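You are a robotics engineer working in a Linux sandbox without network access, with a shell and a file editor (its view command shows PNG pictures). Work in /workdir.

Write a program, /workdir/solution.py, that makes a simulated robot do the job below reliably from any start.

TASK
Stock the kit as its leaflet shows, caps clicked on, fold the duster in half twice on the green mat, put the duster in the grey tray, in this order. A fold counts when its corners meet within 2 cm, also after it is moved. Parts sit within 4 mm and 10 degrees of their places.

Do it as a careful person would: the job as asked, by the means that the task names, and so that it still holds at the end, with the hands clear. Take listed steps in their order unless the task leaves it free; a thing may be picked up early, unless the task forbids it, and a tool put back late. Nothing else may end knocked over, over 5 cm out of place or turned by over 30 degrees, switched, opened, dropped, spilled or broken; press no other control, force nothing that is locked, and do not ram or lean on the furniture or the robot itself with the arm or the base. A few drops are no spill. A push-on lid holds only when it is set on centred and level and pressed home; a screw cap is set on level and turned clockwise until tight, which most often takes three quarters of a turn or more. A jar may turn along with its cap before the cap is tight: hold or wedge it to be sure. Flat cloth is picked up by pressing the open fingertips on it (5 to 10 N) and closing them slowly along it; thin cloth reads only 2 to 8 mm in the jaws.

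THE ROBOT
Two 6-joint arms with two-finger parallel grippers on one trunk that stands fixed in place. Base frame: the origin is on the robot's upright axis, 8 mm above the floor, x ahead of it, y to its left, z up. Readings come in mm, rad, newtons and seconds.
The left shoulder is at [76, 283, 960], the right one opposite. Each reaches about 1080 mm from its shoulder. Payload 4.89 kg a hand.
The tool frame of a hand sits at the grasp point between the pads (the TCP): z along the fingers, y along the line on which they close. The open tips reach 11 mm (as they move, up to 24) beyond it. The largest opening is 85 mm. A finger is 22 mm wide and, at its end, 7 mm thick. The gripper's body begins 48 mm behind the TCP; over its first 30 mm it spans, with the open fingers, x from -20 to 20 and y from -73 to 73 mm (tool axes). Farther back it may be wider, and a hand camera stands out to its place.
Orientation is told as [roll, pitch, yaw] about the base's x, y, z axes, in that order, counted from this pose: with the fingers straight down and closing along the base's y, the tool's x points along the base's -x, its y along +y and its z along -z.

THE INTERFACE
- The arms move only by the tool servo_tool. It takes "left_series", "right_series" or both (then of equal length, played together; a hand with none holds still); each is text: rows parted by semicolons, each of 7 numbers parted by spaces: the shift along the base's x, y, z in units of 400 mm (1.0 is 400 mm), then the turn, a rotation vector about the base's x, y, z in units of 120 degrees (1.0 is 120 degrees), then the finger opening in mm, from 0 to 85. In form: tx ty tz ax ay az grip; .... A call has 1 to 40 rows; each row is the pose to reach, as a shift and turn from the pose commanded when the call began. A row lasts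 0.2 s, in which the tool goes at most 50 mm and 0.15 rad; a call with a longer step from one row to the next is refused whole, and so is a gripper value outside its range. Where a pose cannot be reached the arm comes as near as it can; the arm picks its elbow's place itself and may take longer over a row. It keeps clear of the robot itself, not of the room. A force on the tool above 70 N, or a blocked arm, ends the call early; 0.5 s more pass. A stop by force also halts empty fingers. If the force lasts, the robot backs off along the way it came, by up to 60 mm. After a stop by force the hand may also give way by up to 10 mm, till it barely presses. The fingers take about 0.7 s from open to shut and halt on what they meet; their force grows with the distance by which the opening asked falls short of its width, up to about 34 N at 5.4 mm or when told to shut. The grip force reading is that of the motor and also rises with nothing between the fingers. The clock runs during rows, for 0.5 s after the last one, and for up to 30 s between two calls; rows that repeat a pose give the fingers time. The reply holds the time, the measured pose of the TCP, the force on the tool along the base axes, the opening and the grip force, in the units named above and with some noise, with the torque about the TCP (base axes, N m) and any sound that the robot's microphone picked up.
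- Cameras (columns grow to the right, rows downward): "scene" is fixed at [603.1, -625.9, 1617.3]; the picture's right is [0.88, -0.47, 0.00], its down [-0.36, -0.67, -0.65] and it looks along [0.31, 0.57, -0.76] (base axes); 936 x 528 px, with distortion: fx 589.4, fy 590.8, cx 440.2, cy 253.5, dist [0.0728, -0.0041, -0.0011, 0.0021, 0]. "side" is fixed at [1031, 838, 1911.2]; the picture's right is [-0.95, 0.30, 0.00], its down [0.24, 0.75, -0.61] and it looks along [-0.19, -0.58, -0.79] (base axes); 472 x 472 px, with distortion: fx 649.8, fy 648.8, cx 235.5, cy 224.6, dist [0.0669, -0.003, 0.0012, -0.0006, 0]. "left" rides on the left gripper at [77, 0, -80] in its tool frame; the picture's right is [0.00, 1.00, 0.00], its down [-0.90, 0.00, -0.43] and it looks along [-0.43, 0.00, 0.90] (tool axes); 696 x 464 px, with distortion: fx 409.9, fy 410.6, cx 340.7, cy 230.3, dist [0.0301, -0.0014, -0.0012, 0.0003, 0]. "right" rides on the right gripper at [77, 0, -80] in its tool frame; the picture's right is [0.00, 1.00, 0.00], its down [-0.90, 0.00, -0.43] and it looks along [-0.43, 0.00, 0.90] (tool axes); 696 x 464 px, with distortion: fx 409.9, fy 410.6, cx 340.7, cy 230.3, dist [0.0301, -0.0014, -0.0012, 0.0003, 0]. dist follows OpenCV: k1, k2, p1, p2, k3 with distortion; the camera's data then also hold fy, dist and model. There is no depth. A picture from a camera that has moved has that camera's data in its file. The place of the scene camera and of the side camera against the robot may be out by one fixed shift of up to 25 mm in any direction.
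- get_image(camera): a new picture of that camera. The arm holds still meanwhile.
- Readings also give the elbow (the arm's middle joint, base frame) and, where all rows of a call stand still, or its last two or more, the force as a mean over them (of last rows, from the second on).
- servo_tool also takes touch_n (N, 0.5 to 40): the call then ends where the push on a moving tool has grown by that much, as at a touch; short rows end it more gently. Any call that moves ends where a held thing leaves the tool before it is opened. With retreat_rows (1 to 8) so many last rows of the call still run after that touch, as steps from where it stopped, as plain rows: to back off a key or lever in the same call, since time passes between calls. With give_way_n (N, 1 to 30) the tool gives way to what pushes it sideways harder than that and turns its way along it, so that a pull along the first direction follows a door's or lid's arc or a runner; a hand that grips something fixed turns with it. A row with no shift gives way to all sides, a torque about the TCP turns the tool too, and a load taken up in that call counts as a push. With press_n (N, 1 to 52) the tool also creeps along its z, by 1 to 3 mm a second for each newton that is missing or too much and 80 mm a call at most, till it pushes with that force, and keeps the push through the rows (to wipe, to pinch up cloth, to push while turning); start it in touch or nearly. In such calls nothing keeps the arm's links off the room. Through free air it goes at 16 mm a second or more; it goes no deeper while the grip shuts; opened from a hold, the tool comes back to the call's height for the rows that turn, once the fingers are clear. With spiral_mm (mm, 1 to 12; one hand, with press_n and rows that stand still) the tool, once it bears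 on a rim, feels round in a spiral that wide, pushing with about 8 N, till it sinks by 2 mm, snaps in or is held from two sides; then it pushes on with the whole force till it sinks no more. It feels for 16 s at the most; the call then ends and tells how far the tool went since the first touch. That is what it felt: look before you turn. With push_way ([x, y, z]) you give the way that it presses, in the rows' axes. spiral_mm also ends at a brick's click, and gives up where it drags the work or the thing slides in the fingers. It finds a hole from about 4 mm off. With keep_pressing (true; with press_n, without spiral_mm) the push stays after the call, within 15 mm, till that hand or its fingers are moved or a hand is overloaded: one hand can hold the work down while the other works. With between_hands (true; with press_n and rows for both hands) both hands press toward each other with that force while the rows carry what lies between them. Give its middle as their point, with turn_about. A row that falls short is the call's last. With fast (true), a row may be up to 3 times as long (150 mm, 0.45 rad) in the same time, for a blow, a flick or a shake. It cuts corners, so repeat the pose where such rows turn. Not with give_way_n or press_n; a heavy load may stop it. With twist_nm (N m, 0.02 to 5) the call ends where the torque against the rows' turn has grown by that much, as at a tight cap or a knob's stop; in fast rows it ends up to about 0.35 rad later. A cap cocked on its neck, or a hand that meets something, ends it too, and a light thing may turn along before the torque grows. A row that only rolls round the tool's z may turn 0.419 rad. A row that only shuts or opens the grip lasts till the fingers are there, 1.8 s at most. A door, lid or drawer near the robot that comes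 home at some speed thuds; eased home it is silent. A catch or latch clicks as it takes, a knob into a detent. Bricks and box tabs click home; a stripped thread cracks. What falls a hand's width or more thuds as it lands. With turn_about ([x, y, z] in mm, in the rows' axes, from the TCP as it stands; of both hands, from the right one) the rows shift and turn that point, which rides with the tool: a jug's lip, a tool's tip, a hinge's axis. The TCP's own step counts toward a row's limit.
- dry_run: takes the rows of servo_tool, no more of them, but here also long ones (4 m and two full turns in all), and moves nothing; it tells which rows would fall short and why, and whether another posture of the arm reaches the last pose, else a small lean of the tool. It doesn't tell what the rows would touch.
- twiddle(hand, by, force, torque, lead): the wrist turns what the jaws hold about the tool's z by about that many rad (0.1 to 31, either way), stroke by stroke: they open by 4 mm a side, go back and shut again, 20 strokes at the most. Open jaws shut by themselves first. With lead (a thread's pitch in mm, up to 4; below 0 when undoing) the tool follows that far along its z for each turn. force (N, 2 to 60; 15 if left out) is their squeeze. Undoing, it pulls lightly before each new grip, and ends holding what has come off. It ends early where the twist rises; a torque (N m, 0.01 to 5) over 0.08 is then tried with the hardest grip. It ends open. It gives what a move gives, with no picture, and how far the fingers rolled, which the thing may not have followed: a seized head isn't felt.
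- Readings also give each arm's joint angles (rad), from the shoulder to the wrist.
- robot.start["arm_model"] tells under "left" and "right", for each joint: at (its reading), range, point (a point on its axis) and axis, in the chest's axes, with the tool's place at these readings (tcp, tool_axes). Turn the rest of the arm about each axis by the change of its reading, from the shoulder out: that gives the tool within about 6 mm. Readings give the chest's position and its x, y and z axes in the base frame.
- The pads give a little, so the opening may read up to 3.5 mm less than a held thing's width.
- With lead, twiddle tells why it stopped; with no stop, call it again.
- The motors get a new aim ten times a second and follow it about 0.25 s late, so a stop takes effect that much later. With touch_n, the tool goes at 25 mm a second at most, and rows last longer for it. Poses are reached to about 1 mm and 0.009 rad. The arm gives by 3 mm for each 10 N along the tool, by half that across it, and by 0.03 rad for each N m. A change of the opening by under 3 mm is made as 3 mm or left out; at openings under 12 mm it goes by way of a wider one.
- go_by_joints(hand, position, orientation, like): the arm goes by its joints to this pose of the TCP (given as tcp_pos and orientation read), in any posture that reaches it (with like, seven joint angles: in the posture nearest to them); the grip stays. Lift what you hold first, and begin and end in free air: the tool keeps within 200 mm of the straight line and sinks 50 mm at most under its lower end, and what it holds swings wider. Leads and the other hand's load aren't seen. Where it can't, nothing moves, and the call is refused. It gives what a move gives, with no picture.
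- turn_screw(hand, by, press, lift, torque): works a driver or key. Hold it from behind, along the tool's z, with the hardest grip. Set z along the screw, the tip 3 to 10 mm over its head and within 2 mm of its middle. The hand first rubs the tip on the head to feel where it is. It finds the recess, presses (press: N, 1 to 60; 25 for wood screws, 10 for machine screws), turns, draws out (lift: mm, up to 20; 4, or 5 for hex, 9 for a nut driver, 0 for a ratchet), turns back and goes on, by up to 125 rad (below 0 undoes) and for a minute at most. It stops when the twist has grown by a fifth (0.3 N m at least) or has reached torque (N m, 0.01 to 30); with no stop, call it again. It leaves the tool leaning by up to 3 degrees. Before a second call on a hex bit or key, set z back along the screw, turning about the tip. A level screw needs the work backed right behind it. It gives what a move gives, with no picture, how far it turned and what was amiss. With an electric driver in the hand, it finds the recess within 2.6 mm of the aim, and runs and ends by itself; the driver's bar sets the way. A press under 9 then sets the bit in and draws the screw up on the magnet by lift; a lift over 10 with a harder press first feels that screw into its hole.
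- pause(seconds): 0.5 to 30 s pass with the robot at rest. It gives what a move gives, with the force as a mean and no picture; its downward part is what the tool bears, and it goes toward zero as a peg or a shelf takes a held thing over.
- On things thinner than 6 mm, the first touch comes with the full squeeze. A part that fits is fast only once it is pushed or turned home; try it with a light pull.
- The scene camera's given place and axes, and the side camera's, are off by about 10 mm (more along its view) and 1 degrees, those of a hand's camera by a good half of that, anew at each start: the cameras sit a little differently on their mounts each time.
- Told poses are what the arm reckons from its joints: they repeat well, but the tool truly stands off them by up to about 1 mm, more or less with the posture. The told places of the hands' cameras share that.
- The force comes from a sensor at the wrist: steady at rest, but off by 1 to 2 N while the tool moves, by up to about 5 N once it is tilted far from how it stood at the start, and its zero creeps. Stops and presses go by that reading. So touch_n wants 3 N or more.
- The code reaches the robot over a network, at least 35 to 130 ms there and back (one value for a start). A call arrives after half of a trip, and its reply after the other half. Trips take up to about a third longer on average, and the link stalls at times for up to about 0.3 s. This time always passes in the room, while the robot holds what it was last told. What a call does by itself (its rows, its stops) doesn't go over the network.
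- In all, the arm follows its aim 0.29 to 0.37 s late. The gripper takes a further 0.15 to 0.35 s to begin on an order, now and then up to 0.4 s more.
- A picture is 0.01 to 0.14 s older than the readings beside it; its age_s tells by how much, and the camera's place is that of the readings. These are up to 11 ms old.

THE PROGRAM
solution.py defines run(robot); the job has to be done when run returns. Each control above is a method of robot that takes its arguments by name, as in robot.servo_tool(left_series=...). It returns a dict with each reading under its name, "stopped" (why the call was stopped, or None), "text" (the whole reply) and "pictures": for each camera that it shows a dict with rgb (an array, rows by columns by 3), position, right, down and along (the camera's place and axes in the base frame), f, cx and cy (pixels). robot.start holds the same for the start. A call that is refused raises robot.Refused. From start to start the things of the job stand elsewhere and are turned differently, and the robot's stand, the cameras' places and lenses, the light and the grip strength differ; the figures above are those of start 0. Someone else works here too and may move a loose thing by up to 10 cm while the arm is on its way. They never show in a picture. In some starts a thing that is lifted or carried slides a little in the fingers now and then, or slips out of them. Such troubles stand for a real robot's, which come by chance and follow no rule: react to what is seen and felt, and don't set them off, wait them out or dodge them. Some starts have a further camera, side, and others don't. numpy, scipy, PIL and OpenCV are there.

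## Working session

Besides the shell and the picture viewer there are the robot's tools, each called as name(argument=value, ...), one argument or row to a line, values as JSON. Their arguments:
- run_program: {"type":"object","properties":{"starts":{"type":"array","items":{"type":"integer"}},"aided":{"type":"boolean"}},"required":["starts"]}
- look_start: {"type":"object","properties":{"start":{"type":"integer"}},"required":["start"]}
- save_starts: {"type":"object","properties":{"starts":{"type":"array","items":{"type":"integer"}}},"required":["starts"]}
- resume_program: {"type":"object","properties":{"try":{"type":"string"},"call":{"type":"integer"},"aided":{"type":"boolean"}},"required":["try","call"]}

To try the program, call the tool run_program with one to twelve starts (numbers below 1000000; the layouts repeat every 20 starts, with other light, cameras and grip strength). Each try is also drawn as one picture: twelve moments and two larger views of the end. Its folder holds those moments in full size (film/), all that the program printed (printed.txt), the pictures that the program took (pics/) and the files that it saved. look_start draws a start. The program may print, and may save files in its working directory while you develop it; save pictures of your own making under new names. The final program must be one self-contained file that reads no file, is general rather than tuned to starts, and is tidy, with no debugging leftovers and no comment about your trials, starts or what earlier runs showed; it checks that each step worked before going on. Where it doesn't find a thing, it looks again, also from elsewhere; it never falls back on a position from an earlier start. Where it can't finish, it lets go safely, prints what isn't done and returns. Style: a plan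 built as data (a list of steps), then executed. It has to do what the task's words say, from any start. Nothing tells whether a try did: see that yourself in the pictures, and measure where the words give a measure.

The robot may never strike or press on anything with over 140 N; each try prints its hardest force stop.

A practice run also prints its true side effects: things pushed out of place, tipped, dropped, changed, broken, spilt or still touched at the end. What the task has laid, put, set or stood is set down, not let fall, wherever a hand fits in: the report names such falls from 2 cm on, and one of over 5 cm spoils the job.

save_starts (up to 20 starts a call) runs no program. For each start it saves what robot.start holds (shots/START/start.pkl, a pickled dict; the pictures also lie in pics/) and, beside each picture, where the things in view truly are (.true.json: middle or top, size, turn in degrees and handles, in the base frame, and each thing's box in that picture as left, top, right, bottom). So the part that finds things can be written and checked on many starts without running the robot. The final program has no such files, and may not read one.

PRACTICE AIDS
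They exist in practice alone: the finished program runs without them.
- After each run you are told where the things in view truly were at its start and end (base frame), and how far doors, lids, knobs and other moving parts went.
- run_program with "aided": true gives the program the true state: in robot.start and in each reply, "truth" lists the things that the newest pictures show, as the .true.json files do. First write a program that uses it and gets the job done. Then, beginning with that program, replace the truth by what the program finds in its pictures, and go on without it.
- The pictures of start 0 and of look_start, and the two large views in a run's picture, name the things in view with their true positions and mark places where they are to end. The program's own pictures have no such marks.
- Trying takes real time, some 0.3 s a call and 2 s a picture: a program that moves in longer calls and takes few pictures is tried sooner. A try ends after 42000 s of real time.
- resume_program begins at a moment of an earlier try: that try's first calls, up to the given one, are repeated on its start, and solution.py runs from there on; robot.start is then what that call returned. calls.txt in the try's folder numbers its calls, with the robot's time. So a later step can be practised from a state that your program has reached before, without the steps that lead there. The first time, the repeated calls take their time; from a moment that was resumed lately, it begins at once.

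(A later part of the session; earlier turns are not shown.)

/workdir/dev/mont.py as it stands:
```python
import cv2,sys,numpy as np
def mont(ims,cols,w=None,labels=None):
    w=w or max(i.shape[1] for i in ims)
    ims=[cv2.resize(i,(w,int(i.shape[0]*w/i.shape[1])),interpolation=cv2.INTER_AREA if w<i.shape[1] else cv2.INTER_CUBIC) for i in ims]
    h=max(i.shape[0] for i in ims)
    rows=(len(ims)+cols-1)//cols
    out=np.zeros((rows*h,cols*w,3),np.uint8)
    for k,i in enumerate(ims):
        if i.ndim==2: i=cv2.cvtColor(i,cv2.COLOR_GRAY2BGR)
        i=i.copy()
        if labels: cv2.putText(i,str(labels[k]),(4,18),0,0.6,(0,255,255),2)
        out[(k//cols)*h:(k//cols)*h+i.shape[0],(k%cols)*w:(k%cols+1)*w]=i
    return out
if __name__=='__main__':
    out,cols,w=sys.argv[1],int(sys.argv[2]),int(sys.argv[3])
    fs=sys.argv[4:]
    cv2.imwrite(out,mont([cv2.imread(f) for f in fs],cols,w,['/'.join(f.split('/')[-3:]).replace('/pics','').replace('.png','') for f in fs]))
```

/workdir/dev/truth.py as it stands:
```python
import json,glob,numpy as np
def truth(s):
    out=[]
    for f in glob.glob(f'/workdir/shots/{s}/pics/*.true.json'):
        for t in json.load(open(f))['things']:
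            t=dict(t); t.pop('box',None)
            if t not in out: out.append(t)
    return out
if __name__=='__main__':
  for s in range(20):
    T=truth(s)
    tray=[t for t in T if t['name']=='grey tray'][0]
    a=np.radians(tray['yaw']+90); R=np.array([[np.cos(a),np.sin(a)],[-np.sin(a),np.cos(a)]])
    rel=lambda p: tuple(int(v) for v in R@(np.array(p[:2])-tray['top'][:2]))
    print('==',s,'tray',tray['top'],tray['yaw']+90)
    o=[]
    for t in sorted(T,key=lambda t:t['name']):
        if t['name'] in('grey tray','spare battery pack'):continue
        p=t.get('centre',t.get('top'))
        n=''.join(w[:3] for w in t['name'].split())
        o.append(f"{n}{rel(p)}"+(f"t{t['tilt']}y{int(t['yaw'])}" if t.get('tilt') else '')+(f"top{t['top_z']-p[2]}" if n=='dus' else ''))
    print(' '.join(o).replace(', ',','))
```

```bash
cd /workdir && cat src/60* ; cat dev/tail_common.py dev/s5.py dev/b.sh dev/ed.py
```

```text
# ---------------------------------------------------------------------------------- stocking

STOCK = {WHITE: 1, TEAL: 1, TUBE: 1, SOFT: 1, BRASS: 1, PEN: 1, CAP: 3, PEN_CAP: 1}
CAP_SEAT = {CAP: 68, PEN_CAP: 78}
SURVEY_VIEWS = [(200, 100, 0.35, -0.5), (200, 330, 0.35, 0.5), (20, 330, 0.35, 1.0),
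                (-150, 300, 0.25, 0.6), (-150, 100, 0.3, -0.6), (20, 120, 0.35, -0.8)]
FURTHER_VIEWS = [(-100, -150, 0.4, -0.5), (180, -150, 0.5, 0.0)]
NEAR_SHIFTS = lattice(np.arange(-15, 16, 1.5), np.arange(-15, 16, 1.5), np.arange(-45, 46, 15))
FAR_SHIFTS = lattice(np.arange(-120, 121, 4), np.arange(-120, 121, 4), np.arange(-400, 401, 50))
REGRASP_PRICE = 4
FAIR_FIT = 0.33


def bore_shade(shot, cap):
    """How bright the middle of a cap's foot is against its rim; NaN where that is not in view."""
    middle, rim = cap.pose(lathe([(0, 1), (0, 3)])), cap.pose(lathe([(0, cap.kind.radius - 2)]))
    facing = unit(cap.pose.p - shot.pose.p) @ cap.pose.axis
    if facing > 0.3 and shot.at(shot.mask(cap.kind.colour), rim).mean() > 0.7:
        return np.median(shot.at(shot.rgb.max(2), middle)) / np.median(shot.at(shot.rgb.max(2), rim))
    return np.nan


def head_contrast(shot, part):
    """How much the place of a lying part's head stands out from what is beside it."""
    spine = part.pose(Z * np.linspace(part.kind.body[-1][0] + 3, part.kind.length - 3, 8)[:, None])
    beside = 11 * unit(np.cross(part.pose.axis, part.middle - shot.pose.p))
    left, middle, right = (shot.at(shot.rgb, spine + side * beside) for side in (-1, 0, 1))
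    return np.nansum(np.minimum(norm(middle - left, axis=1), norm(middle - right, axis=1)))


class Bench:
    """The kit and its parts as last seen, and the left hand's work on them."""

    def __init__(self, rig, kit):
        self.rig, self.kit = rig, kit
        self.loose, self.clutter = [], Relief(kit)
        self.stacks = [[] for _ in SOCKET_Y]
        self.held = self.taken_at = None

    def seat(self, kind, index):
        foot = [ROW[0], SOCKET_Y[index], SOCKET_FLOOR + CAP_SEAT.get(kind, 0)]
        return Part(kind, Pose(self.kit(foot), self.kit.R))

    def fitted(self, but=None):
        return [self.seat(kind, index) for index, stack in enumerate(self.stacks) if index != but
                for kind in stack]

    def room(self, but_part=None, but_socket=None):
        parts = [part for part in self.loose if part is not but_part] + self.fitted(but_socket)
        return Room(self.kit, parts, self.clutter)

    def lift_needed(self, room, pose):
        local = hand_points(self.rig.opening["left"])
        local = np.vstack([local, self.held.solid()]) if self.held else local
        return room.lift_needed(arm_points("left", pose, local))

    def travel(self, goal):
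        """Rises as far as the way calls for, crosses over and comes down to the goal."""
        now, room = self.rig.pose("left"), self.room()
        level = max(pose.p[2] + self.lift_needed(room, pose)
                    for pose in trace({"left": [now, goal]}, 15)["left"])
        above = [pose + Z * (level - pose.p[2]) for pose in (now, goal) if level > pose.p[2] + 1]
        self.rig.go("left", *(in_range("left", pose) for pose in above), goal, step=35)

    def look_from(self, pose):
        self.travel(in_range("left", pose + Z * max(self.lift_needed(self.room(), pose), 0)))
        shot = self.rig.look("left")
        if self.held:
            shot.hidden |= shot.cover(self.rig.pose("left")(self.held.solid()))
        return shot

    def look_at(self, target, distance, tilt, side=0.0):
        return self.look_from(self.rig.view_pose("left", target, distance, tilt, side, side))

    def survey(self):
        """Finds the loose parts and whatever else stands about; looks farther if some are missing."""
        self.rig.opening["left"] = OPEN
        wanted, shots = Counter(STOCK) - Counter(part.kind for part in self.fitted()), []
        for views, rightmost in ((SURVEY_VIEWS, -150), (FURTHER_VIEWS, -290)):
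            shots += [self.look_at(self.kit([x, y, 20]), 380, *view) for x, y, *view in views]
            for shot, part in product(shots, self.fitted()):
                shot.hidden |= shot.cover(part.solid())
            area = self.kit(lattice(np.arange(-220, 400, 2), np.arange(rightmost, 470, 2), [0]))
            self.loose = [part for kind, count in wanted.items()
                          for part in spot_parts(shots, self.kit, kind, count, area)]
            self.clutter = clutter_relief(shots, self.kit, self.loose)
            if len(self.loose) == wanted.total():
                break

    def track_kit(self, shot, shifts, index=None):
        """Follows the kit by what its sockets show, one above all; gives how well each fits."""
        row = self.kit + self.kit.R @ ROW
        tops = [self.seat(stack[-1], slot) if stack else Part(SOCKETS[slot], row + row.R @ Y * y)
                for slot, (stack, y) in enumerate(zip(self.stacks, SOCKET_Y))]
        depths = [max(row.p[2] - top.pose.p[2], 0) for top in tops]
        bodies = [row.inverse(top.body(sunk)) for top, sunk in zip(tops, depths)]
        spins, scores = turn(Z * shifts[:, 2:] / 1000), 0
        for top, sunk in zip(tops, depths):
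            feet = row(spins @ row.inverse(top.pose.p) + shifts * LEVEL)
            scores += likeness([shot], top.kind, feet, Z, sunk)

        def row_at(numbers):
            return row.nudged(np.r_[numbers * LEVEL, numbers * Z])

        rough = shifts[scores.argmax()]
        images = [body_images([shot], Part(top.kind, row_at(rough) @ row.inverse @ top.pose))[0]
                  for top in tops]
        numbers, seen = fit_outlines(
            lambda numbers: [shot.project(row_at(numbers)(body)) for body in bodies], images,
            np.ptp(shifts, 0) / 4, (6, 3, 2), rough, [1 + 2 * (slot == index) for slot in range(6)])
        if (np.median(seen) if index is None else seen[index]) > FAIR_FIT:
            self.kit = row_at(numbers) @ row.inverse @ self.kit
        return seen

    def check_socket(self, index, axes):
        """Tells whether a socket looks as it should, from close by and with the tool's axes as given."""
        top = self.kit(ROW + Y * SOCKET_Y[index] + Z * 35 * bool(self.stacks[index]))
        poses = [Pose(top - axes @ [10, aside, 115], axes) for aside in (-40, 40)]
        return any(self.track_kit(self.look_from(pose), NEAR_SHIFTS, index)[index] > FAIR_FIT
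                   for pose in sorted(poses, key=lambda pose: wrist("left", pose)[1]))

    def review(self):
        """Finds the kit afresh, also where it was moved; gives how well each socket fits."""
        for distance, shifts in ((270, NEAR_SHIFTS), (380, FAR_SHIFTS)):
            seen = self.track_kit(self.look_at(self.kit(ROW), distance, 0.5), shifts)
            if np.median(seen) > FAIR_FIT:
                return seen
        raise Setback("the kit is not to be seen")

    def orient(self, part):
        """The part, with its foot at the end where a close look shows it."""
        if part.kind.head and part.upright:
            return part
        if part.kind.head:
            shot = self.look_at(part.middle, 230, 0.2)
            ends = [sharpen([shot], end)[0] for end in (part, part.reversed())]
            return max(ends, key=lambda end: head_contrast(shot, end))
        outward = turn(-Z * bearing(part.middle - SHOULDER["left"]))
        ends = sorted([part, part.reversed()], key=lambda end: (Z - X) @ outward @ end.pose.axis)
        for tilt, end in product((0.25, 0.45) if part.upright else (0.7, 0.45), ends):
            side = 0 if part.upright else bearing(outward @ end.pose.axis)
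            shot = self.look_at(end.pose.p, 200, tilt, side)
            end = sharpen([shot], end)[0]
            if np.isfinite(shade := bore_shade(shot, end)):
                return end if shade < 0.73 else sharpen([shot], end.reversed())[0]
        raise Setback(f"the {part.kind.name} is not where it was")

    def holding(self):
        return self.held and -4 < self.rig.width("left") - 2 * self.held.kind.radius < 2.5

    def take(self, part, grasp):
        """Looks once more from close by, closes on the part and checks that it is in the jaws."""
        rig, name = self.rig, part.kind.name
        if not grasp.hold:
            raise Setback(f"there is no way to grasp the {name}")
        rig.opening["left"] = grasp.opening
        self.travel(grasp.take + -75 * grasp.take.axis)
        seen, fit = sharpen([rig.look("left")], part)
        if fit < FAIR_FIT:
            raise Setback(f"the {name} is not where it was")
        take = seen.pose @ part.pose.inverse @ grasp.take
        if not rig.follow({"left": [take + -60 * take.axis, take]}, touch_n=6):
            rig.settle("left", 0 * Z, take.p)
        elif norm(rig.pose("left").p - take.p) > 3:
            raise Setback(f"the hand met something on its way to the {name}")
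        rig.grip("left", 2 * part.kind.radius - 7)
        self.taken_at = rig.pose("left")
        self.held = Part(part.kind, self.taken_at.inverse @ take @ grasp.hold)
        self.held.pose += -Y * self.held.middle
        if not self.holding():
            raise Setback(f"the {name} is not in the jaws")
        self.loose.remove(part)
        rig.go("left", self.taken_at + Z * 25, step=10)

    def check_hold(self, axes):
        """Sees how the part sits in the fingers; gives the tool's axes that have it upright."""
        self.rig.shift("left", 25 * Z)
        shot, hand = self.rig.look("left"), self.rig.pose("left")
        part, fit = refine([shot], Part(self.held.kind, hand @ self.held.pose), 0, HELD, (12, 6, 3, 2))
        if fit > FAIR_FIT:
            self.held.pose = hand.inverse @ part.pose
        return turn(swing(axes @ self.held.pose.axis, Z)) @ axes

    def lower(self, axes, foot, depth):
        """Lines the held part up depth above its place and lets it down till it touches."""
        rig, point = self.rig, self.held.pose.p
        entry = Pose(foot - axes @ point + Z * (depth + 5), axes)
        self.travel(entry + Z * 18)
        if not rig.follow({"left": [entry]}, touch_n=4):
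            rig.settle("left", point, entry(point))
            if not rig.shift("left", -Z * (depth + 12), touch_n=4):
                raise Setback(f"the {self.held.kind.name} found nothing to rest on")
        if not self.holding():
            raise Setback(f"the {self.held.kind.name} has slipped out")

    def height_over(self, place):
        return self.rig.pose("left")(self.held.pose.p)[2] - place[2]

    def release(self):
        self.rig.relax("left")
        self.rig.grip("left", max(2 * self.held.kind.radius, self.rig.width("left")) + LEAVE_PLAY)
        self.held = None
        self.rig.shift("left", -55 * self.rig.pose("left").axis, step=20)

    def route(self, part, index):
        """The grasp for a part, and where to lay it in the tray if it is better taken twice."""
        room, goal = self.room(part), (self.seat(part.kind, index).pose, self.room(part, index))
        grasp, stage = plan_grasp(room, part, *goal), None
        best = grasp.price - REGRASP_PRICE
        for axis in toward(np.arange(8) * np.pi / 4) if best > 8 and not part.upright else []:
            foot = self.kit([-30, 0, TRAY_FLOOR + part.kind.radius]) - axis * part.kind.length / 2
            laid = Part(part.kind, Pose(foot, turn(swing(Z, axis))))
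            first = plan_grasp(room, part, laid.pose, room)
            if (price := first.price + plan_grasp(room, laid, *goal).price) < best:
                best, grasp, stage = price, first, laid
        return grasp, stage

    def fetch(self, kind, index):
        """Takes a part so that it can go to its seat; gives the tool's axes there."""
        for _ in range(3):
            if kind not in (part.kind for part in self.loose):
                self.survey()
            number = next((n for n, part in enumerate(self.loose) if part.kind is kind), None)
            if number is None:
                raise Setback(f"no {kind.name} is to be seen")
            part = self.loose[number] = self.orient(self.loose[number])
            grasp, stage = self.route(part, index)
            self.take(part, grasp)
            if not stage:
                return grasp.leave.R
            self.lower(grasp.leave.R, stage.pose.p, 2)
            self.release()
            self.loose.insert(0, stage)
        raise Setback(f"the {kind.name} cannot be turned upright")

    def insert(self, kind, index, depth, snug):
        """Brings a part to its seat, which is that deep, and works it down to within snug of it."""
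        rig, axes = self.rig, self.fetch(kind, index)
        for spiral in (2.5, 4, 7):
            if not self.check_socket(index, axes):
                self.review()
                continue
            foot = self.seat(kind, index).pose.p
            rig.clicked = False
            self.lower(axes, foot, depth)
            if self.height_over(foot) > 4:
                rig.shift("left", -Z * (depth + 6), step=4, touch_n=10)
            if self.height_over(foot) > snug:
                rig.press("left", 8, spiral_mm=spiral)
            if self.height_over(foot) <= snug or rig.clicked:
                self.release()
                self.stacks[index].append(kind)
                return self.confirm(index, axes)
            if abs(depth - self.height_over(foot)) < 8:
                self.held.pose += self.held.pose.axis * (depth - 1 - self.height_over(foot))
            axes = self.check_hold(axes)
        raise Setback(f"the {kind.name} does not go into its place")

    def confirm(self, index, axes):
        """Makes sure that the part last put in a socket is there."""
        if not self.check_socket(index, axes) and self.review()[index] < FAIR_FIT:
            raise Setback(f"the {self.stacks[index].pop().name} is not in its place")

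    def press_home(self, index):
        """Presses on a cap with the shut fingertips, harder each time, till it clicks."""
        rig, cap = self.rig, self.seat(self.stacks[index][-1], index)
        above = cap.pose(Z * (cap.kind.length + 15))
        axes = turn(Z * bearing(above - SHOULDER["left"])) @ DOWN
        axes = within_reach("left", Pose(above + Z * tip_reach(0), axes), above).R
        tip = axes @ [np.clip(-100 * axes[2, 0], -6.5, 6.5), 0, tip_reach(0) - 4.5] - 4.5 * Z
        rig.opening["left"] = 0
        self.travel(Pose(above - tip, axes))
        rig.settle("left", tip @ axes, above)
        for force in (24, 40):
            if not rig.clicked:
                rest = (rig.pose("left").p + tip - above)[2] + 35
                rig.shift("left", -Z * rest, step=3, touch_n=force)
        if not rig.clicked:
            rig.press("left", 50)
        rig.shift("left", 30 * Z, step=8)
        self.confirm(index, axes)

    def stand(self, kind, index):
        """Stands a part in its socket."""
        if kind not in self.stacks[index]:
            self.insert(kind, index, ROW[2] - SOCKET_FLOOR, 14)

    def cap(self, kind, index):
        """Sets a cap on the part in a socket and clicks it on."""
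        if kind not in self.stacks[index]:
            self.insert(kind, index, self.stacks[index][0].length - CAP_SEAT[kind], 6.5)
        for _ in range(2):
            if not self.rig.clicked:
                self.press_home(index)
        if not self.rig.clicked:
            raise Setback(f"the {kind.name} has not clicked")

    def let_go(self):
        """Puts back what the hand still holds and draws the hand clear."""
        if self.holding():
            with suppress(Setback):
                self.lower(self.taken_at.R, self.taken_at(self.held.pose.p), self.held.kind.sunk)
        if self.held:
            self.release()
        else:
            self.rig.shift("left", -40 * self.rig.pose("left").axis)

    def recover(self):
        self.let_go()
        self.review()
        self.survey()



import pickle,time,traceback,functools
np.set_printoptions(precision=2,suppress=True,linewidth=200)
G={'T':[],'n':0,'rec':[]}
def log(*a):
    line=' '.join(str(x) for x in a)
    if G.get('replay'): print(line); return
    with open('log.txt','a') as f: f.write(line+'\n')
def tfind(tr,name): return [t for t in tr if t['name']==name]
TN={'white bottle':'contact cleaner bottle','teal bottle':'screen cleaner bottle','swab tube':'swab tube','red brush':'soft brush','yellow brush':'brass brush','pen':'contact pen','bottle cap':'bottle cap','pen cap':'pen cap'}
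def terr(part):
    c=part.pose(Z*part.kind.length/2); L=tfind(G['T'],TN[part.kind.name])
    if not L: return 'no truth'
    t=min(L,key=lambda t:norm(t['centre']-c)); return f"{(c-t['centre']).round(1)} tilt {t['tilt']}/{np.degrees(np.arccos(np.clip(part.pose.axis[2],-1,1))):.0f}"+(f" yaw {t['yaw']}/{np.degrees(bearing(part.pose.axis)):.0f}" if t['tilt']>5 else '')
def brief(r,h='left'):
    extra=[l[:70] for l in r['text'].split('\n') if not l.startswith(('left','right','chest','time_s'))]
    return f"t={r['time_s']} p={r[h+'_tcp_pos']} F={r[h+'_ft_force']} w={r[h+'_gripper_width']} gf={r[h+'_gripper_force']} {extra or ''}"
class Recorder:
    def __init__(s,robot):
        s.robot=robot; s.start=robot.start; s.Refused=robot.Refused; s.note('start',{},robot.start)
    def note(s,name,kw,r):
        if r.get('truth'): G['T']=r['truth']
        G['rec'].append((name,kw,{**r,'pictures':{c:{k:v for k,v in p.items() if k!='rgb'} for c,p in r.get('pictures',{}).items()}}))
        for l in r.get('text','').split('\n') if name!='start' else []:
            if l.startswith('heard') or (l.startswith('stopped') and 'as much as was asked' not in l) or 'went since' in l: log('     !',G['n'],l[:110])
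    def __getattr__(s,name):
        def call(**kw):
            G['n']+=1; r=getattr(s.robot,name)(**kw); s.note(name,kw,r); return r
        return call
    def save(s):
        if not G.get('replay'): pickle.dump(G['rec'],open('rec.pkl','wb'))
def after(owner,name):
    def deco(f):
        old=owner[name] if isinstance(owner,dict) else getattr(owner,name)
        @functools.wraps(old)
        def new(*a,**k):
            r=old(*a,**k); f(r,*a,**k); return r
        owner.__setitem__(name,new) if isinstance(owner,dict) else setattr(owner,name,new)
    return deco
def heldnow(b): return Part(b.held.kind,b.rig.pose('left')@b.held.pose)
def traytruth(kit):
    L=tfind(G['T'],'grey tray'); return (kit.p+4*Z-L[0]['top'],round(np.degrees(bearing(kit.R[:,0]))-L[0]['yaw']-90,1).item()) if L else ''
@after(globals(),'calibrate')
def _(r,rig,hand,kit): log('cal',hand,r.p,rig.trim[hand],rig.gain[hand],*traytruth(r))
@after(Bench,'survey')
def _(r,b,*a): log('survey',G['n'],len(b.loose),'; '.join(f'{p.kind.name} {terr(p)}' for p in b.loose if 'no' in terr(p) or max(abs(float(v)) for v in terr(p)[1:].split(']')[0].split())>2.5) if G['T'] else [p.kind.name for p in b.loose])
@after(Bench,'take')
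def _(r,b,part,g): log(' take',G['n'],part.kind.name,'price',round(g.price,1),'lean',*(round(norm(attitude('left',p)[:2]),2) for p in (g.take,g.leave)),terr(heldnow(b)),b.rig.width('left'),b.rig.reply['left_gripper_force'])
@after(Bench,'track_kit')
def _(r,b,shot,sh,i=None): log('  track',G['n'],i,r,*traytruth(b.kit),terr(b.seat(b.stacks[i][-1],i)) if i is not None and b.stacks[i] else '','held '+terr(heldnow(b)) if b.held else '')
@after(Bench,'check_hold')
def _(r,b,*a): log('  HOLD',G['n'],terr(heldnow(b)))
@after(Bench,'lower')
def _(r,b,axes,foot,*a): log('  lower',G['n'],round(b.height_over(foot),1),terr(heldnow(b)))
@after(globals(),'bore_shade')
def _(r,shot,cap): log('  bore',G['n'],round(float(r),2),terr(cap))

@after(Rig,'send')
def _(r,rig,*a,**k):
    if k.get('press_n') or k.get('touch_n',0)>6: log('   press',G['n'],k.get('press_n'),k.get('touch_n'),brief(rig.reply)[:80])
def run(robot):
    robot=Recorder(robot)
    try:
        rig=Rig(robot); rig.park('right')
        b=Bench(rig,calibrate(rig,'left',search_kit(rig)))
        for kind,i in ((WHITE,0),(TEAL,1),(TUBE,2),(CAP,0),(CAP,1),(CAP,2),(SOFT,3),(BRASS,4),(PEN,5),(PEN_CAP,5)):
            for k in range(3):
                try: (b.cap if kind in CAP_SEAT else b.stand)(kind,i); break
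                except Setback as e:
                    log('SETBACK',G['n'],e,brief(rig.reply)); robot.get_image(camera='scene')
                    b.recover()
        log('DONE')
    except Exception: log('FAIL',traceback.format_exc()[-500:]); rig.look('left'); robot.get_image(camera='scene')
    finally: robot.save()
#!/bin/bash
cd /workdir; if [ -z "$1" ]; then cat src/*.py > solution.py; else cat src/*.py dev/tail_common.py "${@/#/dev/}" > solution.py; fi; python3 -m py_compile solution.py; wc -l solution.py
def sub(f,a,b):
    import glob
    f=glob.glob(f'/workdir/src/{f}*')[0] if f[0].isdigit() else f
    s=open(f).read(); assert s.count(a)==1,(f,a,s.count(a)); open(f,'w').write(s.replace(a,b))
def cut(f,a,z,b):
    import glob
    f=glob.glob(f'/workdir/src/{f}*')[0] if f[0].isdigit() else f
    s=open(f).read(); assert s.count(a)==1,(f,a,s.count(a)); i=s.index(a); j=s.index(z,i+len(a)) if z else len(s); open(f,'w').write(s[:i]+b+s[j:])
```

```bash
cd /workdir && cat dev/t11.py dev/replay.py; ls runs runs/023* ; ls runs/023*/*22* | head -30
```

```text
import sys; sys.path.insert(0,'/workdir')
from solution import *
import solution as S
from truth import truth
K={v:k for k in STOCK for n,v in TN.items() if n==k.name}
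def bench(s):
    T=truth(s); t=tfind(T,'grey tray')[0]; kit=Pose(np.array(t['top'])-4*Z,turn(Z*np.radians(t['yaw']+90)))
    b=Bench(None,kit)
    for t in T:
        if t['name'] in K:
            k=K[t['name']]; ax=toward(np.radians(t['yaw'])) if t['tilt']>45 else Z
            b.loose.append(Part(k,Pose(t['centre']-ax*k.length/2,turn(swing(Z,ax)))))
    held=[p.pose.p for p in b.loose if p.kind.sunk]
    block=lattice([-26,26],[-23,23],[24])@turn(Z*bearing(held[0]-held[-1])).T
    b.clutter.add(np.vstack([f+block for f in held]))
    return b
if __name__=='__main__':
  for s in map(int,sys.argv[1:]):
    b=bench(s); o=[]
    for kind,i in ((WHITE,0),(TEAL,1),(TUBE,2),(CAP,0),(CAP,1),(CAP,2),(SOFT,3),(BRASS,4),(PEN,5),(PEN_CAP,5)):
        L=[p for p in b.loose if p.kind is kind]
        if L:
            part=L[0]; g=plan_grasp(b.room(part),part,b.seat(kind,i).pose,b.room(part,i)); b.loose.remove(part)
            o.append(f'{g.price:4.0f}/{np.arccos(-g.leave.axis[2]) if g.hold else 9:.1f}')
        else: o.append('   -/ - ')
        b.stacks[i].append(kind)
    print(f'{s:2d}',*o)
"""replay.py RUN [calls to dump fits at...]: replays a recorded run through solution.py (or the run's own with OWN=1)."""
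import sys,os,pickle,glob,cv2,numpy as np,importlib.util
sys.path.insert(0,'/workdir/dev')
from mont import mont
def load(path):
    spec=importlib.util.spec_from_file_location('sol',path); S=importlib.util.module_from_spec(spec); sys.modules['sol']=S; spec.loader.exec_module(S); return S
class End(BaseException): pass
class Fake:
    class Refused(Exception): pass
    def __init__(s,d,last=10**9):
        s.d=d; s.rec=pickle.load(open(d+'/rec.pkl','rb')); s.n=0; s.ids=dict(zip([n for n,r in enumerate(s.rec) if r[2]['pictures']],sorted({int(os.path.basename(f).split('_')[0]) for f in glob.glob(d+'/pics/*.png')}))); s.start=s.get(0); s.last=last
    def get(s,n):
        r=dict(s.rec[n][2]); r['pictures']={c:{**p,'rgb':cv2.imread(f'{s.d}/pics/{s.ids[n]:03d}_{c}.png')[...,::-1].copy()} for c,p in r['pictures'].items()}; return r
    def __getattr__(s,name):
        def call(**kw):
            s.n+=1
            if s.n>=len(s.rec) or s.n>s.last or s.rec[s.n][0]!=name: raise End(s.n)
            return s.get(s.n)
        return call
def overlay(S,model,images,n0,n1,scale=3):
    out={}
    for (rgb,mask),a,b in zip(images,model(n0),model(n1)):
        if id(rgb) not in out: out[id(rgb)]=[cv2.resize((np.clip(rgb,0,1)**.7*255).astype(np.uint8)[...,::-1],None,fx=scale,fy=scale,interpolation=cv2.INTER_CUBIC),[]]
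        im,pts=out[id(rgb)]
        m=cv2.resize(np.nan_to_num(mask),None,fx=scale,fy=scale)>.5; near=np.zeros(m.shape,np.uint8); h=cv2.convexHull((b*scale+1).astype(np.int32)); cv2.fillConvexPoly(near,h,1); cv2.polylines(near,[h],True,1,30)
        im[(cv2.morphologyEx(m.astype(np.uint8),cv2.MORPH_GRADIENT,np.ones((2,2)))>0)&(near>0)]=(255,255,0)
        cv2.polylines(im,[h],True,(0,255,0),1)
        for p in S.match_outline(rgb,mask,b,2)[2]: cv2.circle(im,tuple((p*scale+1).round().astype(int)),2,(0,0,255),-1)
        pts.append(b*scale)
    res=[]
    for im,pts in out.values():
        p=np.clip(np.vstack(pts),0,im.shape[1::-1]); c=(p.min(0)+p.max(0))/2; r=max(np.ptp(p,axis=0).max()/2+40,120)
        res.append(cv2.getRectSubPix(im,(int(2*r),int(2*r)),tuple(map(float,c))))
    return res
def rundir(a): return glob.glob(f'/workdir/runs/{a.split(":")[0].zfill(3)}_start{a.split(":")[1]}')[0]
if __name__=='__main__':
    ims=[]
    for job in sys.argv[1:]:
        d=rundir(job); at=[int(x) for x in job.split(':')[2].split(',')] if job.count(':')>1 else []
        ids=sorted(Fake(d).ids); at=[max(i for i in ids if i<=a) for a in at]
        S=load(d+'/solution.py' if os.environ.get('OWN') else '/workdir/solution.py'); S.G['replay']=True
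        if not os.environ.get('V'): 
            S.log=lambda *a: print(*a) if (not at or S.G['n'] in at) else None
        old=S.fit_outlines
        def new(model,images,spread,*a,old=old,S=S,at=at,**k):
            r=old(model,images,spread,*a,**k)
            if S.G['n'] in at: ims.extend(overlay(S,model,images,np.zeros(len(spread)),r[0])); print(S.G['n'],r)
            return r
        S.fit_outlines=new
        try: S.run(Fake(d,max(at) if at else 10**9))
        except End as e: print('end',e)
    if ims: cv2.imwrite('/tmp/m.png',mont(ims,min(len(ims),3),600))
runs:
002_start5
003_start5
004_start5
005_start14
006_start14
007_start14
008_start14
009_start14
010_start14
011_start14
012_start14
013_start14
014_start14
015_start5
016_start0
016_start1
016_start13
016_start18
016_start4
016_start8
017_start1
017_start12
017_start8
018_start13
018_start3
019_start13
020_start13
020_start3
021_start13
021_start3
022_start10
022_start18
022_start2
022_start6
022_start7
022_start9
023_start22
023_start24
023_start27
023_start29

runs/023_start22:
calls.txt
film
film.png
log.txt
pics
printed.txt
rec.pkl
solution.py

runs/023_start24:
calls.txt
film
film.png
log.txt
pics
printed.txt
rec.pkl
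solution.py

runs/023_start27:
calls.txt
film
film.png
log.txt
pics
printed.txt
rec.pkl
solution.py

runs/023_start29:
calls.txt
film
film.png
log.txt
pics
printed.txt
rec.pkl
solution.pyls: cannot access 'runs/023*/*22*': No such file or directory
```

```bash
cd /workdir && cat dev/lib0.py dev/e2.py dev/e3.py dev/mont.py
```

```text
import numpy as np, cv2, pickle, time
from scipy.spatial.transform import Rotation as Rot
DOWN = np.diag([-1.0, 1.0, -1.0])
def rz(a): return Rot.from_euler('z', a).as_matrix()
def ry(a): return Rot.from_euler('y', a).as_matrix()
def rx(a): return Rot.from_euler('x', a).as_matrix()
def att(yaw=0.0, lean=0.0):
    return rz(yaw) @ ry(-lean) @ DOWN
class Bot:
    def __init__(s, robot):
        s.r = robot; s.last = robot.start; s.grip = {h: min(85,robot.start[h+'_gripper_width']) for h in ('left','right')}
    def pose(s, h):
        f=np.array(s.last[h+'_ft_force']); f=f*(np.linalg.norm(f)>3)
        return np.array(s.last[h+'_tcp_pos'], float)-f*[.15,.15,.3], Rot.from_euler('xyz', s.last[h+'_orientation']).as_matrix() @ DOWN
    def rows(s, h, way, step=45, turn=0.14):
        p0, R0 = s.pose(h); p, R = p0, R0; out = []
        for w in way:
            q = p if w[0] is None else np.array(w[0], float); Q = R if w[1] is None else w[1]
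            if len(w) > 2 and w[2] is not None: s.grip[h] = w[2]
            rv = Rot.from_matrix(Q @ R.T).as_rotvec()
            n = int(max(1, np.ceil(np.linalg.norm(q-p)/step), np.ceil(np.linalg.norm(rv)/turn)))
            for k in range(1, n+1):
                pk = p+(q-p)*k/n; Rk = Rot.from_rotvec(rv*k/n).as_matrix() @ R
                out.append([*((pk-p0)/400), *(Rot.from_matrix(Rk @ R0.T).as_rotvec()/np.radians(120)), s.grip[h]])
            p, R = q, Q
        return out
    def send(s, h, rows, **kw):
        txt = '; '.join(' '.join('%.6f' % v for v in r) for r in rows)
        s.last = s.r.servo_tool(**{h+'_series': txt}, **kw)
        return s.last
    def move(s, h, p=None, R=None, g=None, step=45, hold=0, **kw):
        rows = s.rows(h, [(p, R, g)], step); rows += [rows[-1]]*hold
        r = s.send(h, rows, **kw)
        if r['stopped'] and 'as was asked' not in r['stopped']: print('STOP', r['stopped'])
        if p is not None and np.linalg.norm(s.pose(h)[0]-p) > 3 and not kw: print('short', p, brief(r,h))
        return r
    def look(s, h, target, dist, yaw, lean, up=0.0):
        R = att(yaw, lean)
        along = R @ np.array([-0.43, 0, 0.903]); dn = R @ np.array([-0.903, 0, -0.43])
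        d = along - up*dn; d /= np.linalg.norm(d)
        p = np.array(target)-dist*d - R @ np.array([77, 0, -80])
        s.move(h, p, R)
        return s.r.get_image(camera=h)
def find(tr, name): return [t for t in tr if t['name'] == name]
def unit(v): return np.array(v,float)/np.linalg.norm(v)
def brief(r,h): 
    extra=[l for l in r['text'].split('\n') if not l.startswith(('left','right','chest','time_s'))]
    return f"t={r['time_s']} p={r[h+'_tcp_pos']} F={r[h+'_ft_force']} w={r[h+'_gripper_width']} gf={r[h+'_gripper_force']} {extra}"
def corners(r):
    d=find(r['truth'],'duster')
    return np.array(d[0]['own_corners']) if d else None
def dus(r):
    d=find(r['truth'],'duster')
    return {k:v for k,v in d[0].items() if k not in('box','name')} if d else None
np.set_printoptions(precision=1,suppress=True,linewidth=200)
def print(*a):
    with open('log.txt','a') as f: f.write(' '.join(str(x) for x in a)+'\n')
Z=np.array([0,0,1.])
def setup(robot):
    b = Bot(robot); T = robot.start['truth']
    tray = find(T,'grey tray')[0]; a = np.radians(tray['yaw']+90); o = np.array(tray['top'])-[0,0,4]
    W = lambda x,y,z: o+rz(a)@np.array([x,y,z])
    return b,T,a,o,W
def pinch(b,h,P,R,g=45,force=7):
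    b.move(h,P+Z*100,R,g)
    b.move(h,P+Z*34,R,g)
    r=b.move(h,P+Z*10,R,g,touch_n=4)
    rows=[[0]*6+[x] for x in [g,g,*range(g,3,-4),0,0]]; b.grip[h]=0
    r=b.send(h,rows,press_n=force,push_way=[0,0,-1]); print('pinch',h,brief(r,h))
    return r
def cs(r):
    d=dus(r); return (np.array(d['own_corners']).astype(int).tolist(),d['top_z'],d['lies_open'],{k:v for k,v in d.items() if k not in('own_corners','top_z','lies_open','centre','corners')}) if d else None
def both(b, way, step=30, **kw):
    """way: list of (pl,Rl,pr,Rr)"""
    H=('left','right'); start={h:b.pose(h) for h in H}; cur=dict(start); out={h:[] for h in H}
    for w in way:
        tgt={'left':(w[0],w[1]),'right':(w[2],w[3])}
        n=1; rv={}
        for h in H:
            rv[h]=Rot.from_matrix(tgt[h][1]@cur[h][1].T).as_rotvec()
            n=int(max(n,np.ceil(np.linalg.norm(tgt[h][0]-cur[h][0])/step),np.ceil(np.linalg.norm(rv[h])/0.14)))
        for k in range(1,n+1):
            for h in H:
                pk=cur[h][0]+(tgt[h][0]-cur[h][0])*k/n; Rk=Rot.from_rotvec(rv[h]*k/n).as_matrix()@cur[h][1]
                out[h].append([*((pk-start[h][0])/400),*(Rot.from_matrix(Rk@start[h][1].T).as_rotvec()/np.radians(120)),b.grip[h]])
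        cur=tgt
    b.last=r=b.r.servo_tool(**{h+'_series':'; '.join(' '.join('%.6f'%v for v in x) for x in out[h]) for h in H},**kw)
    for h in H:
        if np.linalg.norm(b.pose(h)[0]-cur[h][0])>5: print('short',h,cur[h][0],brief(r,h))
    return r
def snap(robot,*cams):
    for c in cams: r=robot.get_image(camera=c)
    return r

def spread(b,h,out,g=44,force=5):
    p,R=b.pose(h)
    b.move(h,p-Z*12,R,touch_n=3)
    rows=[[*(out*x/2/400),0,0,0,x] for x in [0,0,*range(12,g+1,4),g]]; b.grip[h]=g
    r=b.send(h,rows,press_n=force,push_way=[0,0,-1]); print('spread',h,brief(r,h))
    return r
def up(b,h,d): p,R=b.pose(h); return b.move(h,p+Z*d,R)
def tip(g): return 24-13*(g/85)**2.6
def edge(b,h,E,out,yaw,g=44,tilt=4,gap=3,force=7,hold_inner=1.0):
    """E: point on the edge at mat height; out: unit outward."""
    R=Rot.from_rotvec(np.cross(Z,out)*np.radians(tilt)).as_matrix()@att(yaw)
    P=E+out*(gap-g/2)-R[:,2]*tip(g)
    b.move(h,P+Z*70,R,g); b.move(h,P+Z*12,R,g)
    r=b.move(h,P-Z*10,R,g,touch_n=4)
    rows=[[*(-out*(g-x)/2*hold_inner/400),0,0,0,x] for x in [g,g,*range(g,3,-4),0,0,0]]; b.grip[h]=0
    r=b.send(h,rows,press_n=force,push_way=[0,0,-1]); print('edge',h,brief(r,h))
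    return r
def setup14(robot):
    b=Bot(robot); a=np.radians(-15); o=np.array([628,35,740.]); W = lambda x,y,z: o+rz(a)@np.array([x,y,z])
    M=lambda x,y,z: W(x+65,y-360,z)
    def rel(r):
        d=dus(r)
        return (((np.array(d['own_corners'])-M(0,0,0))@rz(a)).round().astype(int).tolist(),float(d['top_z']-o[2]),d['lies_open']) if d else None
    return b,a,o,W,M,rel
def tip(g): return 25.5-57.15*(1-np.sqrt(1-(g/114.3-0.087)**2))
BASE={'left':np.array([60,420,960.]),'right':np.array([60,-420,960.])}; SIDE={'left':1,'right':-1}
H=('left','right')
def stretch(h,p,R):
    w=p-242*R[:,2]-BASE[h]; az=np.arctan2(w[1],w[0])+SIDE[h]*np.arcsin(127/np.hypot(w[0],w[1]))
    n=np.array([-np.sin(az),np.cos(az),0]); j5=unit(np.cross(R[:,2],n))
    return np.linalg.norm(w-100*j5+SIDE[h]*127*n)
def fit(h,P,R,reach=25,lim=803):
    rad=unit((P-BASE[h])*[1,1,0])
    for l in np.arange(0,1.0,0.01):
        Q=Rot.from_rotvec(np.cross(rad,Z)*l).as_matrix()@R; p=P-Q[:,2]*reach
        if stretch(h,p,Q)<lim: break
    return p,Q
def pair(c,e,half,tilt=None):
    y=np.arctan2(-e[1],-e[0]); t=np.eye(3) if tilt is None else tilt
    return (*fit('left',c+e*half,t@att(y)),*fit('right',c-e*half,t@att(y+np.pi)))
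def send2(b,rows,**kw):
    b.last=r=b.r.servo_tool(**{h+'_series':'; '.join(' '.join('%.6f'%v for v in x) for x in rows) for h in H},**kw)
    for h in H: b.grip[h]=rows[-1][6]
    return r
def edge2(b,c,e,half,out,g=44,tilt=4,gap=3,force=7):
    t=Rot.from_rotvec(np.cross(Z,out)*np.radians(tilt)).as_matrix(); P=c+out*(gap-g/2)
    b.grip={h:g for h in H}
    both(b,[pair(P+Z*70,e,half,t)],45); both(b,[pair(P+Z*10,e,half,t)])
    for h in H:
        p,R=b.pose(h); b.move(h,p-Z*22,R,touch_n=4)
    rows=[[*(-out*(g-x)/2/400),0,0,0,x] for x in [g,g,*range(g,3,-4),0,0,0]]
    r=send2(b,rows,press_n=force,push_way=[0,0,-1])
    for h in H: print('edge',h,brief(r,h))
    return r
def stroke(b,h,P,out,yaw,g=64,force=5):
    b.move(h,*fit(h,P+Z*40,att(yaw)),0); b.move(h,*fit(h,P+Z*10,att(yaw)),0)
    r=spread(b,h,out,g,force); up(b,h,40); return r
CAM_R=np.array([[0,1,0],[-0.9026,0,-0.4305],[-0.4305,0,0.9026]]).T; CAM_P=np.array([77,0,-80.])
def view(b,h,target,dist,az,tilt,roll,up=0.2):
    Rc=rz(az)@ry(-tilt)@np.array([[0,1,0],[1,0,0],[0,0,-1.]]).T@rz(roll)@rx(-up)
    R=Rc@CAM_R.T; d=rz(az)@ry(-tilt)@-Z
    p=np.array(target)-dist*d-R@CAM_P
    b.move(h,p,R); r=b.r.get_image(camera=h)
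    return r
def run(robot):
    b,a,o,W,M,rel=setup14(robot)
    C=corners(robot.start); C[:,2]=o[2]
    e=unit(C[0]-C[1]); u=np.cross(e,Z); yaw=np.arctan2(u[1],u[0]); g=40
    PL=C[0]-e*12+u*(g/2+8); PR=C[1]+e*12+u*(g/2+8)
    pinch(b,'left',PL,att(yaw-np.pi/2),g); pinch(b,'right',PR,att(yaw+np.pi/2),g)
    half=(330-24)/2; m0=(PL+PR)/2; e0=e
    u,e=rz(a+np.radians(45))[:,:2].T; c=M(-20,20,0)-u*82
    at=lambda x,z: pair(c+u*x+Z*z,e,half)
    r=both(b,[pair(m0+Z*70,e0,half),pair(M(-100,10,250),e0,half),pair(M(-100,10,315),e0,half),at(-8,315)]); print(rel(robot.pause(seconds=2)))
    r=both(b,[at(-8,290),at(22,270),at(156,141),at(125,110),at(65,45)],15); print(rel(r))
    r=snap(robot,'left')
    C=corners(r); C[:,2]=o[2]; e=unit(C[3]-C[2]); u=np.cross(e,Z); c=(C[2]+C[3])/2
    r=both(b,[at(34,22),at(35,15),at(44,8)],8); print(rel(r))
    for h in H: r=spread(b,h,-u,44,5); print(rel(r))
    r=both(b,[at(30,100)]); print(rel(r),dus(r)['corners'])
    snap(robot,'side')
    # fold 2
    C=corners(r); C[:,2]=o[2]; K=np.array(dus(r)['corners']); K[:,2]=o[2]
    P1=C[3]; F1=K[np.argmin(np.linalg.norm(K-(P1+u*165),axis=1))]
    e0=unit(F1-P1); out=np.cross(Z,e0); half=np.linalg.norm(F1-P1)/2-15; m0=(P1+F1)/2
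    edge2(b,m0,e0,half,out); snap(robot,'left','right')
    u,e=rz(a)[:,:2].T; c=M(-25,105,0)
    r=both(b,[pair(m0+Z*60,e0,half),pair(m0-out*100+Z*315,e0,half),at(8,315)]); print(rel(robot.pause(seconds=2)))
    snap(robot,'side')
    r=both(b,[at(8,292),at(-22,272),at(-158,141),at(-125,110),at(-65,45)],15); print(rel(r))
    r=snap(robot,'left','right')
    C=corners(r); C[:,2]=o[2]; c=(C[1]+C[2])/2+e*(half+15)
    r=both(b,[at(-42,15),at(-42,7)],8); print(rel(r))
    snap(robot,'right')
    b.grip={h:25 for h in H}; both(b,[at(-36,7),at(-36,7),at(-36,60)]); r=snap(robot,'left','right'); print(rel(r))
    for k in range(2):
        for h in H: r=stroke(b,h,c-u*58+e*half*SIDE[h],u,a-SIDE[h]*np.pi/2); print(rel(r))
        snap(robot,'left','right')
def run(robot):
    b,a,o,W,M,rel=setup14(robot)
    e=rz(a)[:,1]; u=rz(a)[:,0]
    outl=lambda r:(np.array(dus(r)['corners'])-M(0,0,0))@rz(a)
    snap(robot,'left')
    xl,xr=-174+15,-9-15
    b.move('right',M(60,-100,150),att(a))
    edge(b,'left',M(xl,185,0),e,a,44,4,3,7,1.0)
    RL=att(a,0.38); RR=att(a)
    b.move('left',*fit('left',M(xl,144,8),RL))
    r=b.move('right',M(xr,165,110),RR)
    K=outl(r); F=K[np.argmax(K[:,0]+K[:,1])]
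    edge(b,'right',M(F[0]-13,F[1],0),e,a,44,4,3,7,1.0)
    at=lambda y,z,dx=0: (*fit('left',M(xl+dx,y,z),RL),*fit('right',M(xr+dx,y,z),RR))
    r=both(b,[at(138,30),at(90,80),at(20,120)],12); print(rel(r),r['left_gripper_width'],r['right_gripper_width'])
    yS=20
    r=both(b,[at(yS-45,90),at(yS-80,50)],12); print(rel(r))
    r=snap(robot,'left','right')
    C=np.array(rel(r)[0]); yE=C[1:3,1].mean(); dx=C[2,0]+174
    r=both(b,[at(yE+50,18,dx),at(yE+50,9,dx)],8); print(rel(r))
    b.grip={h:25 for h in H}; both(b,[at(yE+44,9,dx),at(yE+44,9,dx),at(yE+44,80,dx)]); r=snap(robot,'left','right'); print(rel(r))
    b.move('left',M(-200,300,200),att(a))
    for x in (xr,xl,xl):
        r=stroke(b,'right',M(x+dx,yE+62,0),-e,a,66); print(rel(r)); snap(robot,'right')
    r=b.move('right',M(-90,-60,150),RR); print(outl(r).round().tolist());snap(robot,'right')
    K=outl(r); F=K[np.argmax(K[:,0]+K[:,1])]; P=K[np.argmax(-K[:,0]+K[:,1])]
    b.move('right',M(50,-60,150),RR)
    edge(b,'left',M(xl+10,P[1],0),e,a,44,6,5,7,1.0)
    r=b.move('left',*fit('left',M(xl+10,P[1]-39,8),RL)); print(rel(r)); snap(robot,'left')
    r=edge(b,'right',M(xr-10,F[1],0),e,a,44,6,5,7,1.0); print(rel(r)); snap(robot,'right')
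    xl+=10; xr-=10; y=P[1]-39
    r=both(b,[at(y-5,30),at(y-50,90),at(y-60,160)],12); print(rel(r),r['left_gripper_width'],r['right_gripper_width']); snap(robot,'side')
    r=both(b,[at(270,170,20),at(270,140,20)],20); print(rel(robot.pause(seconds=1)))
    r=both(b,[at(280,128,20),at(310,110,20),at(370,55,20),at(402,14,20)],10); print(rel(r)); snap(robot,'left')
    b.grip={h:30 for h in H}; both(b,[at(410,14,20)]*3+[at(410,120,20)]); r=snap(robot,'left','right'); print(rel(r),outl(r).round().tolist())
import cv2,sys,numpy as np
def mont(ims,cols,w=None,labels=None):
    w=w or max(i.shape[1] for i in ims)
    ims=[cv2.resize(i,(w,int(i.shape[0]*w/i.shape[1])),interpolation=cv2.INTER_AREA if w<i.shape[1] else cv2.INTER_CUBIC) for i in ims]
    h=max(i.shape[0] for i in ims)
    rows=(len(ims)+cols-1)//cols
    out=np.zeros((rows*h,cols*w,3),np.uint8)
    for k,i in enumerate(ims):
        if i.ndim==2: i=cv2.cvtColor(i,cv2.COLOR_GRAY2BGR)
        i=i.copy()
        if labels: cv2.putText(i,str(labels[k]),(4,18),0,0.6,(0,255,255),2)
        out[(k//cols)*h:(k//cols)*h+i.shape[0],(k%cols)*w:(k%cols+1)*w]=i
    return out
if __name__=='__main__':
    out,cols,w=sys.argv[1],int(sys.argv[2]),int(sys.argv[3])
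    fs=sys.argv[4:]
    cv2.imwrite(out,mont([cv2.imread(f) for f in fs],cols,w,['/'.join(f.split('/')[-3:]).replace('/pics','').replace('.png','') for f in fs]))
```

```bash
cd /workdir && cat runs/023_start22/log.txt | tail -30; ls runs/023_start22/pics | tail -30; cat dev/truth.py
```

```text
  lower 174 1.1 [ 0.6 -1.   0.4] tilt 1/0
  track 179 2 [0.06 1.   1.   1.   1.   1.  ] [0.33 0.39 0.29] 0.0 [ 0.4 -1.  -0.7] tilt 0/0 
     ! 181 heard: snap
   press 181 None 24 t=268.6 p=[838.5, 157.1, 858.0] F=[-0.6, 0.9, 3.5] w=0.0 gf=28.8 ['heard: snap',
  track 185 2 [0.51 0.99 1.   0.54 0.68 0.76] [0.68 0.61 0.29] 0.1 [ 0.7 -0.6  0.3] tilt 0/0 
 take 194 red brush price 1.6 lean 0.0 0.0 [-0.1  0.   0.2] tilt 1/0 13.7 25.4
  track 197 3 [0.   0.78 0.47 0.9  0.81 0.27] [0.06 1.03 0.29] -0.3  held [-0.5  0.6  0.9] tilt 1/0
  lower 201 -0.1 [-0.  -0.1  0.2] tilt 0/0
  track 206 3 [0.   0.87 0.78 0.68 0.78 0.44] [-0.16  1.29  0.29] -0.4 [ 0.3 -0.1  0.3] tilt 0/0 
 take 215 yellow brush price 1.6 lean 0.09 0.09 [-0.3 -0.2  0.6] tilt 0/0 14.0 39.4
  track 218 4 [0.   0.   0.42 0.51 0.86 0.93] [ 0.05 -0.01  0.29] 0.1  held [-0.5 -0.2  0.6] tilt 0/0
  lower 224 -0.1 [-0.2  0.6  0.2] tilt 0/0
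  track 229 4 [0.   0.   0.23 0.66 0.53 0.71] [-1.11 -2.16  0.29] 0.6 [-0.9  0.1  0.3] tilt 0/0 
 take 235 pen price 0.9 lean 0.09 0.09 [ 0.1 -0.2  0.1] tilt 1/0 17.9 39.1
  track 238 5 [0.   0.   0.   0.4  0.66 1.  ] [0.85 0.87 0.29] -0.4  held [-0.4  0.1  0.3] tilt 0/0
  lower 244 -0.2 [-0.1 -0.2  0.1] tilt 0/0
  track 249 5 [0.   0.   0.   0.56 0.53 0.7 ] [0.09 0.85 0.29] -0.2 [0.7 0.2 0.3] tilt 0/0 
  bore 252 1.0 [ 2.1 -0.3  0.1] tilt 90/91 yaw -172.0/8
SETBACK 252 there is no way to grasp the pen cap t=371.7 p=[562.2, 293.2, 861.6] F=[-0.4, 2.2, 0.2] w=22.4 gf=0.0 
  track 257 None [0.76 1.   1.   0.49 0.66 0.69] [0.48 0.77 0.29] -0.0  
survey 275 1 
  bore 278 1.01 [ 1.9 -0.4  0.1] tilt 90/91 yaw -172.0/8
SETBACK 278 there is no way to grasp the pen cap t=402.7 p=[563.0, 293.4, 861.6] F=[-0.6, 2.3, 0.1] w=85.2 gf=0.0 
  track 283 None [0.88 1.   1.   0.45 0.61 0.64] [0.14 0.56 0.29] 0.0  
survey 301 1 
  bore 304 1.0 [ 2.2 -0.4  0.1] tilt 90/91 yaw -172.0/8
SETBACK 304 there is no way to grasp the pen cap t=431.6 p=[562.7, 293.7, 862.2] F=[-0.6, 2.1, 0.4] w=85.2 gf=0.2 
  track 309 None [0.89 1.   1.   0.45 0.63 0.7 ] [0.06 0.76 0.29] -0.0  
survey 327 1 
DONE
325_left.json
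325_left.png
328_left.json
328_left.png
331_left.json
331_left.png
334_left.json
334_left.png
337_left.json
337_left.png
341_left.json
341_left.png
344_left.json
344_left.png
345_scene.json
345_scene.png
349_left.json
349_left.png
352_left.json
352_left.png
355_left.json
355_left.png
358_left.json
358_left.png
361_left.json
361_left.png
364_left.json
364_left.png
368_left.json
368_left.png
import json,glob,numpy as np
def truth(s):
    out=[]
    for f in glob.glob(f'/workdir/shots/{s}/pics/*.true.json'):
        for t in json.load(open(f))['things']:
            t=dict(t); t.pop('box',None)
            if t not in out: out.append(t)
    return out
if __name__=='__main__':
  for s in range(20):
    T=truth(s)
    tray=[t for t in T if t['name']=='grey tray'][0]
    a=np.radians(tray['yaw']+90); R=np.array([[np.cos(a),np.sin(a)],[-np.sin(a),np.cos(a)]])
    rel=lambda p: tuple(int(v) for v in R@(np.array(p[:2])-tray['top'][:2]))
    print('==',s,'tray',tray['top'],tray['yaw']+90)
    o=[]
    for t in sorted(T,key=lambda t:t['name']):
        if t['name'] in('grey tray','spare battery pack'):continue
        p=t.get('centre',t.get('top'))
        n=''.join(w[:3] for w in t['name'].split())
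        o.append(f"{n}{rel(p)}"+(f"t{t['tilt']}y{int(t['yaw'])}" if t.get('tilt') else '')+(f"top{t['top_z']-p[2]}" if n=='dus' else ''))
    print(' '.join(o).replace(', ',','))
```

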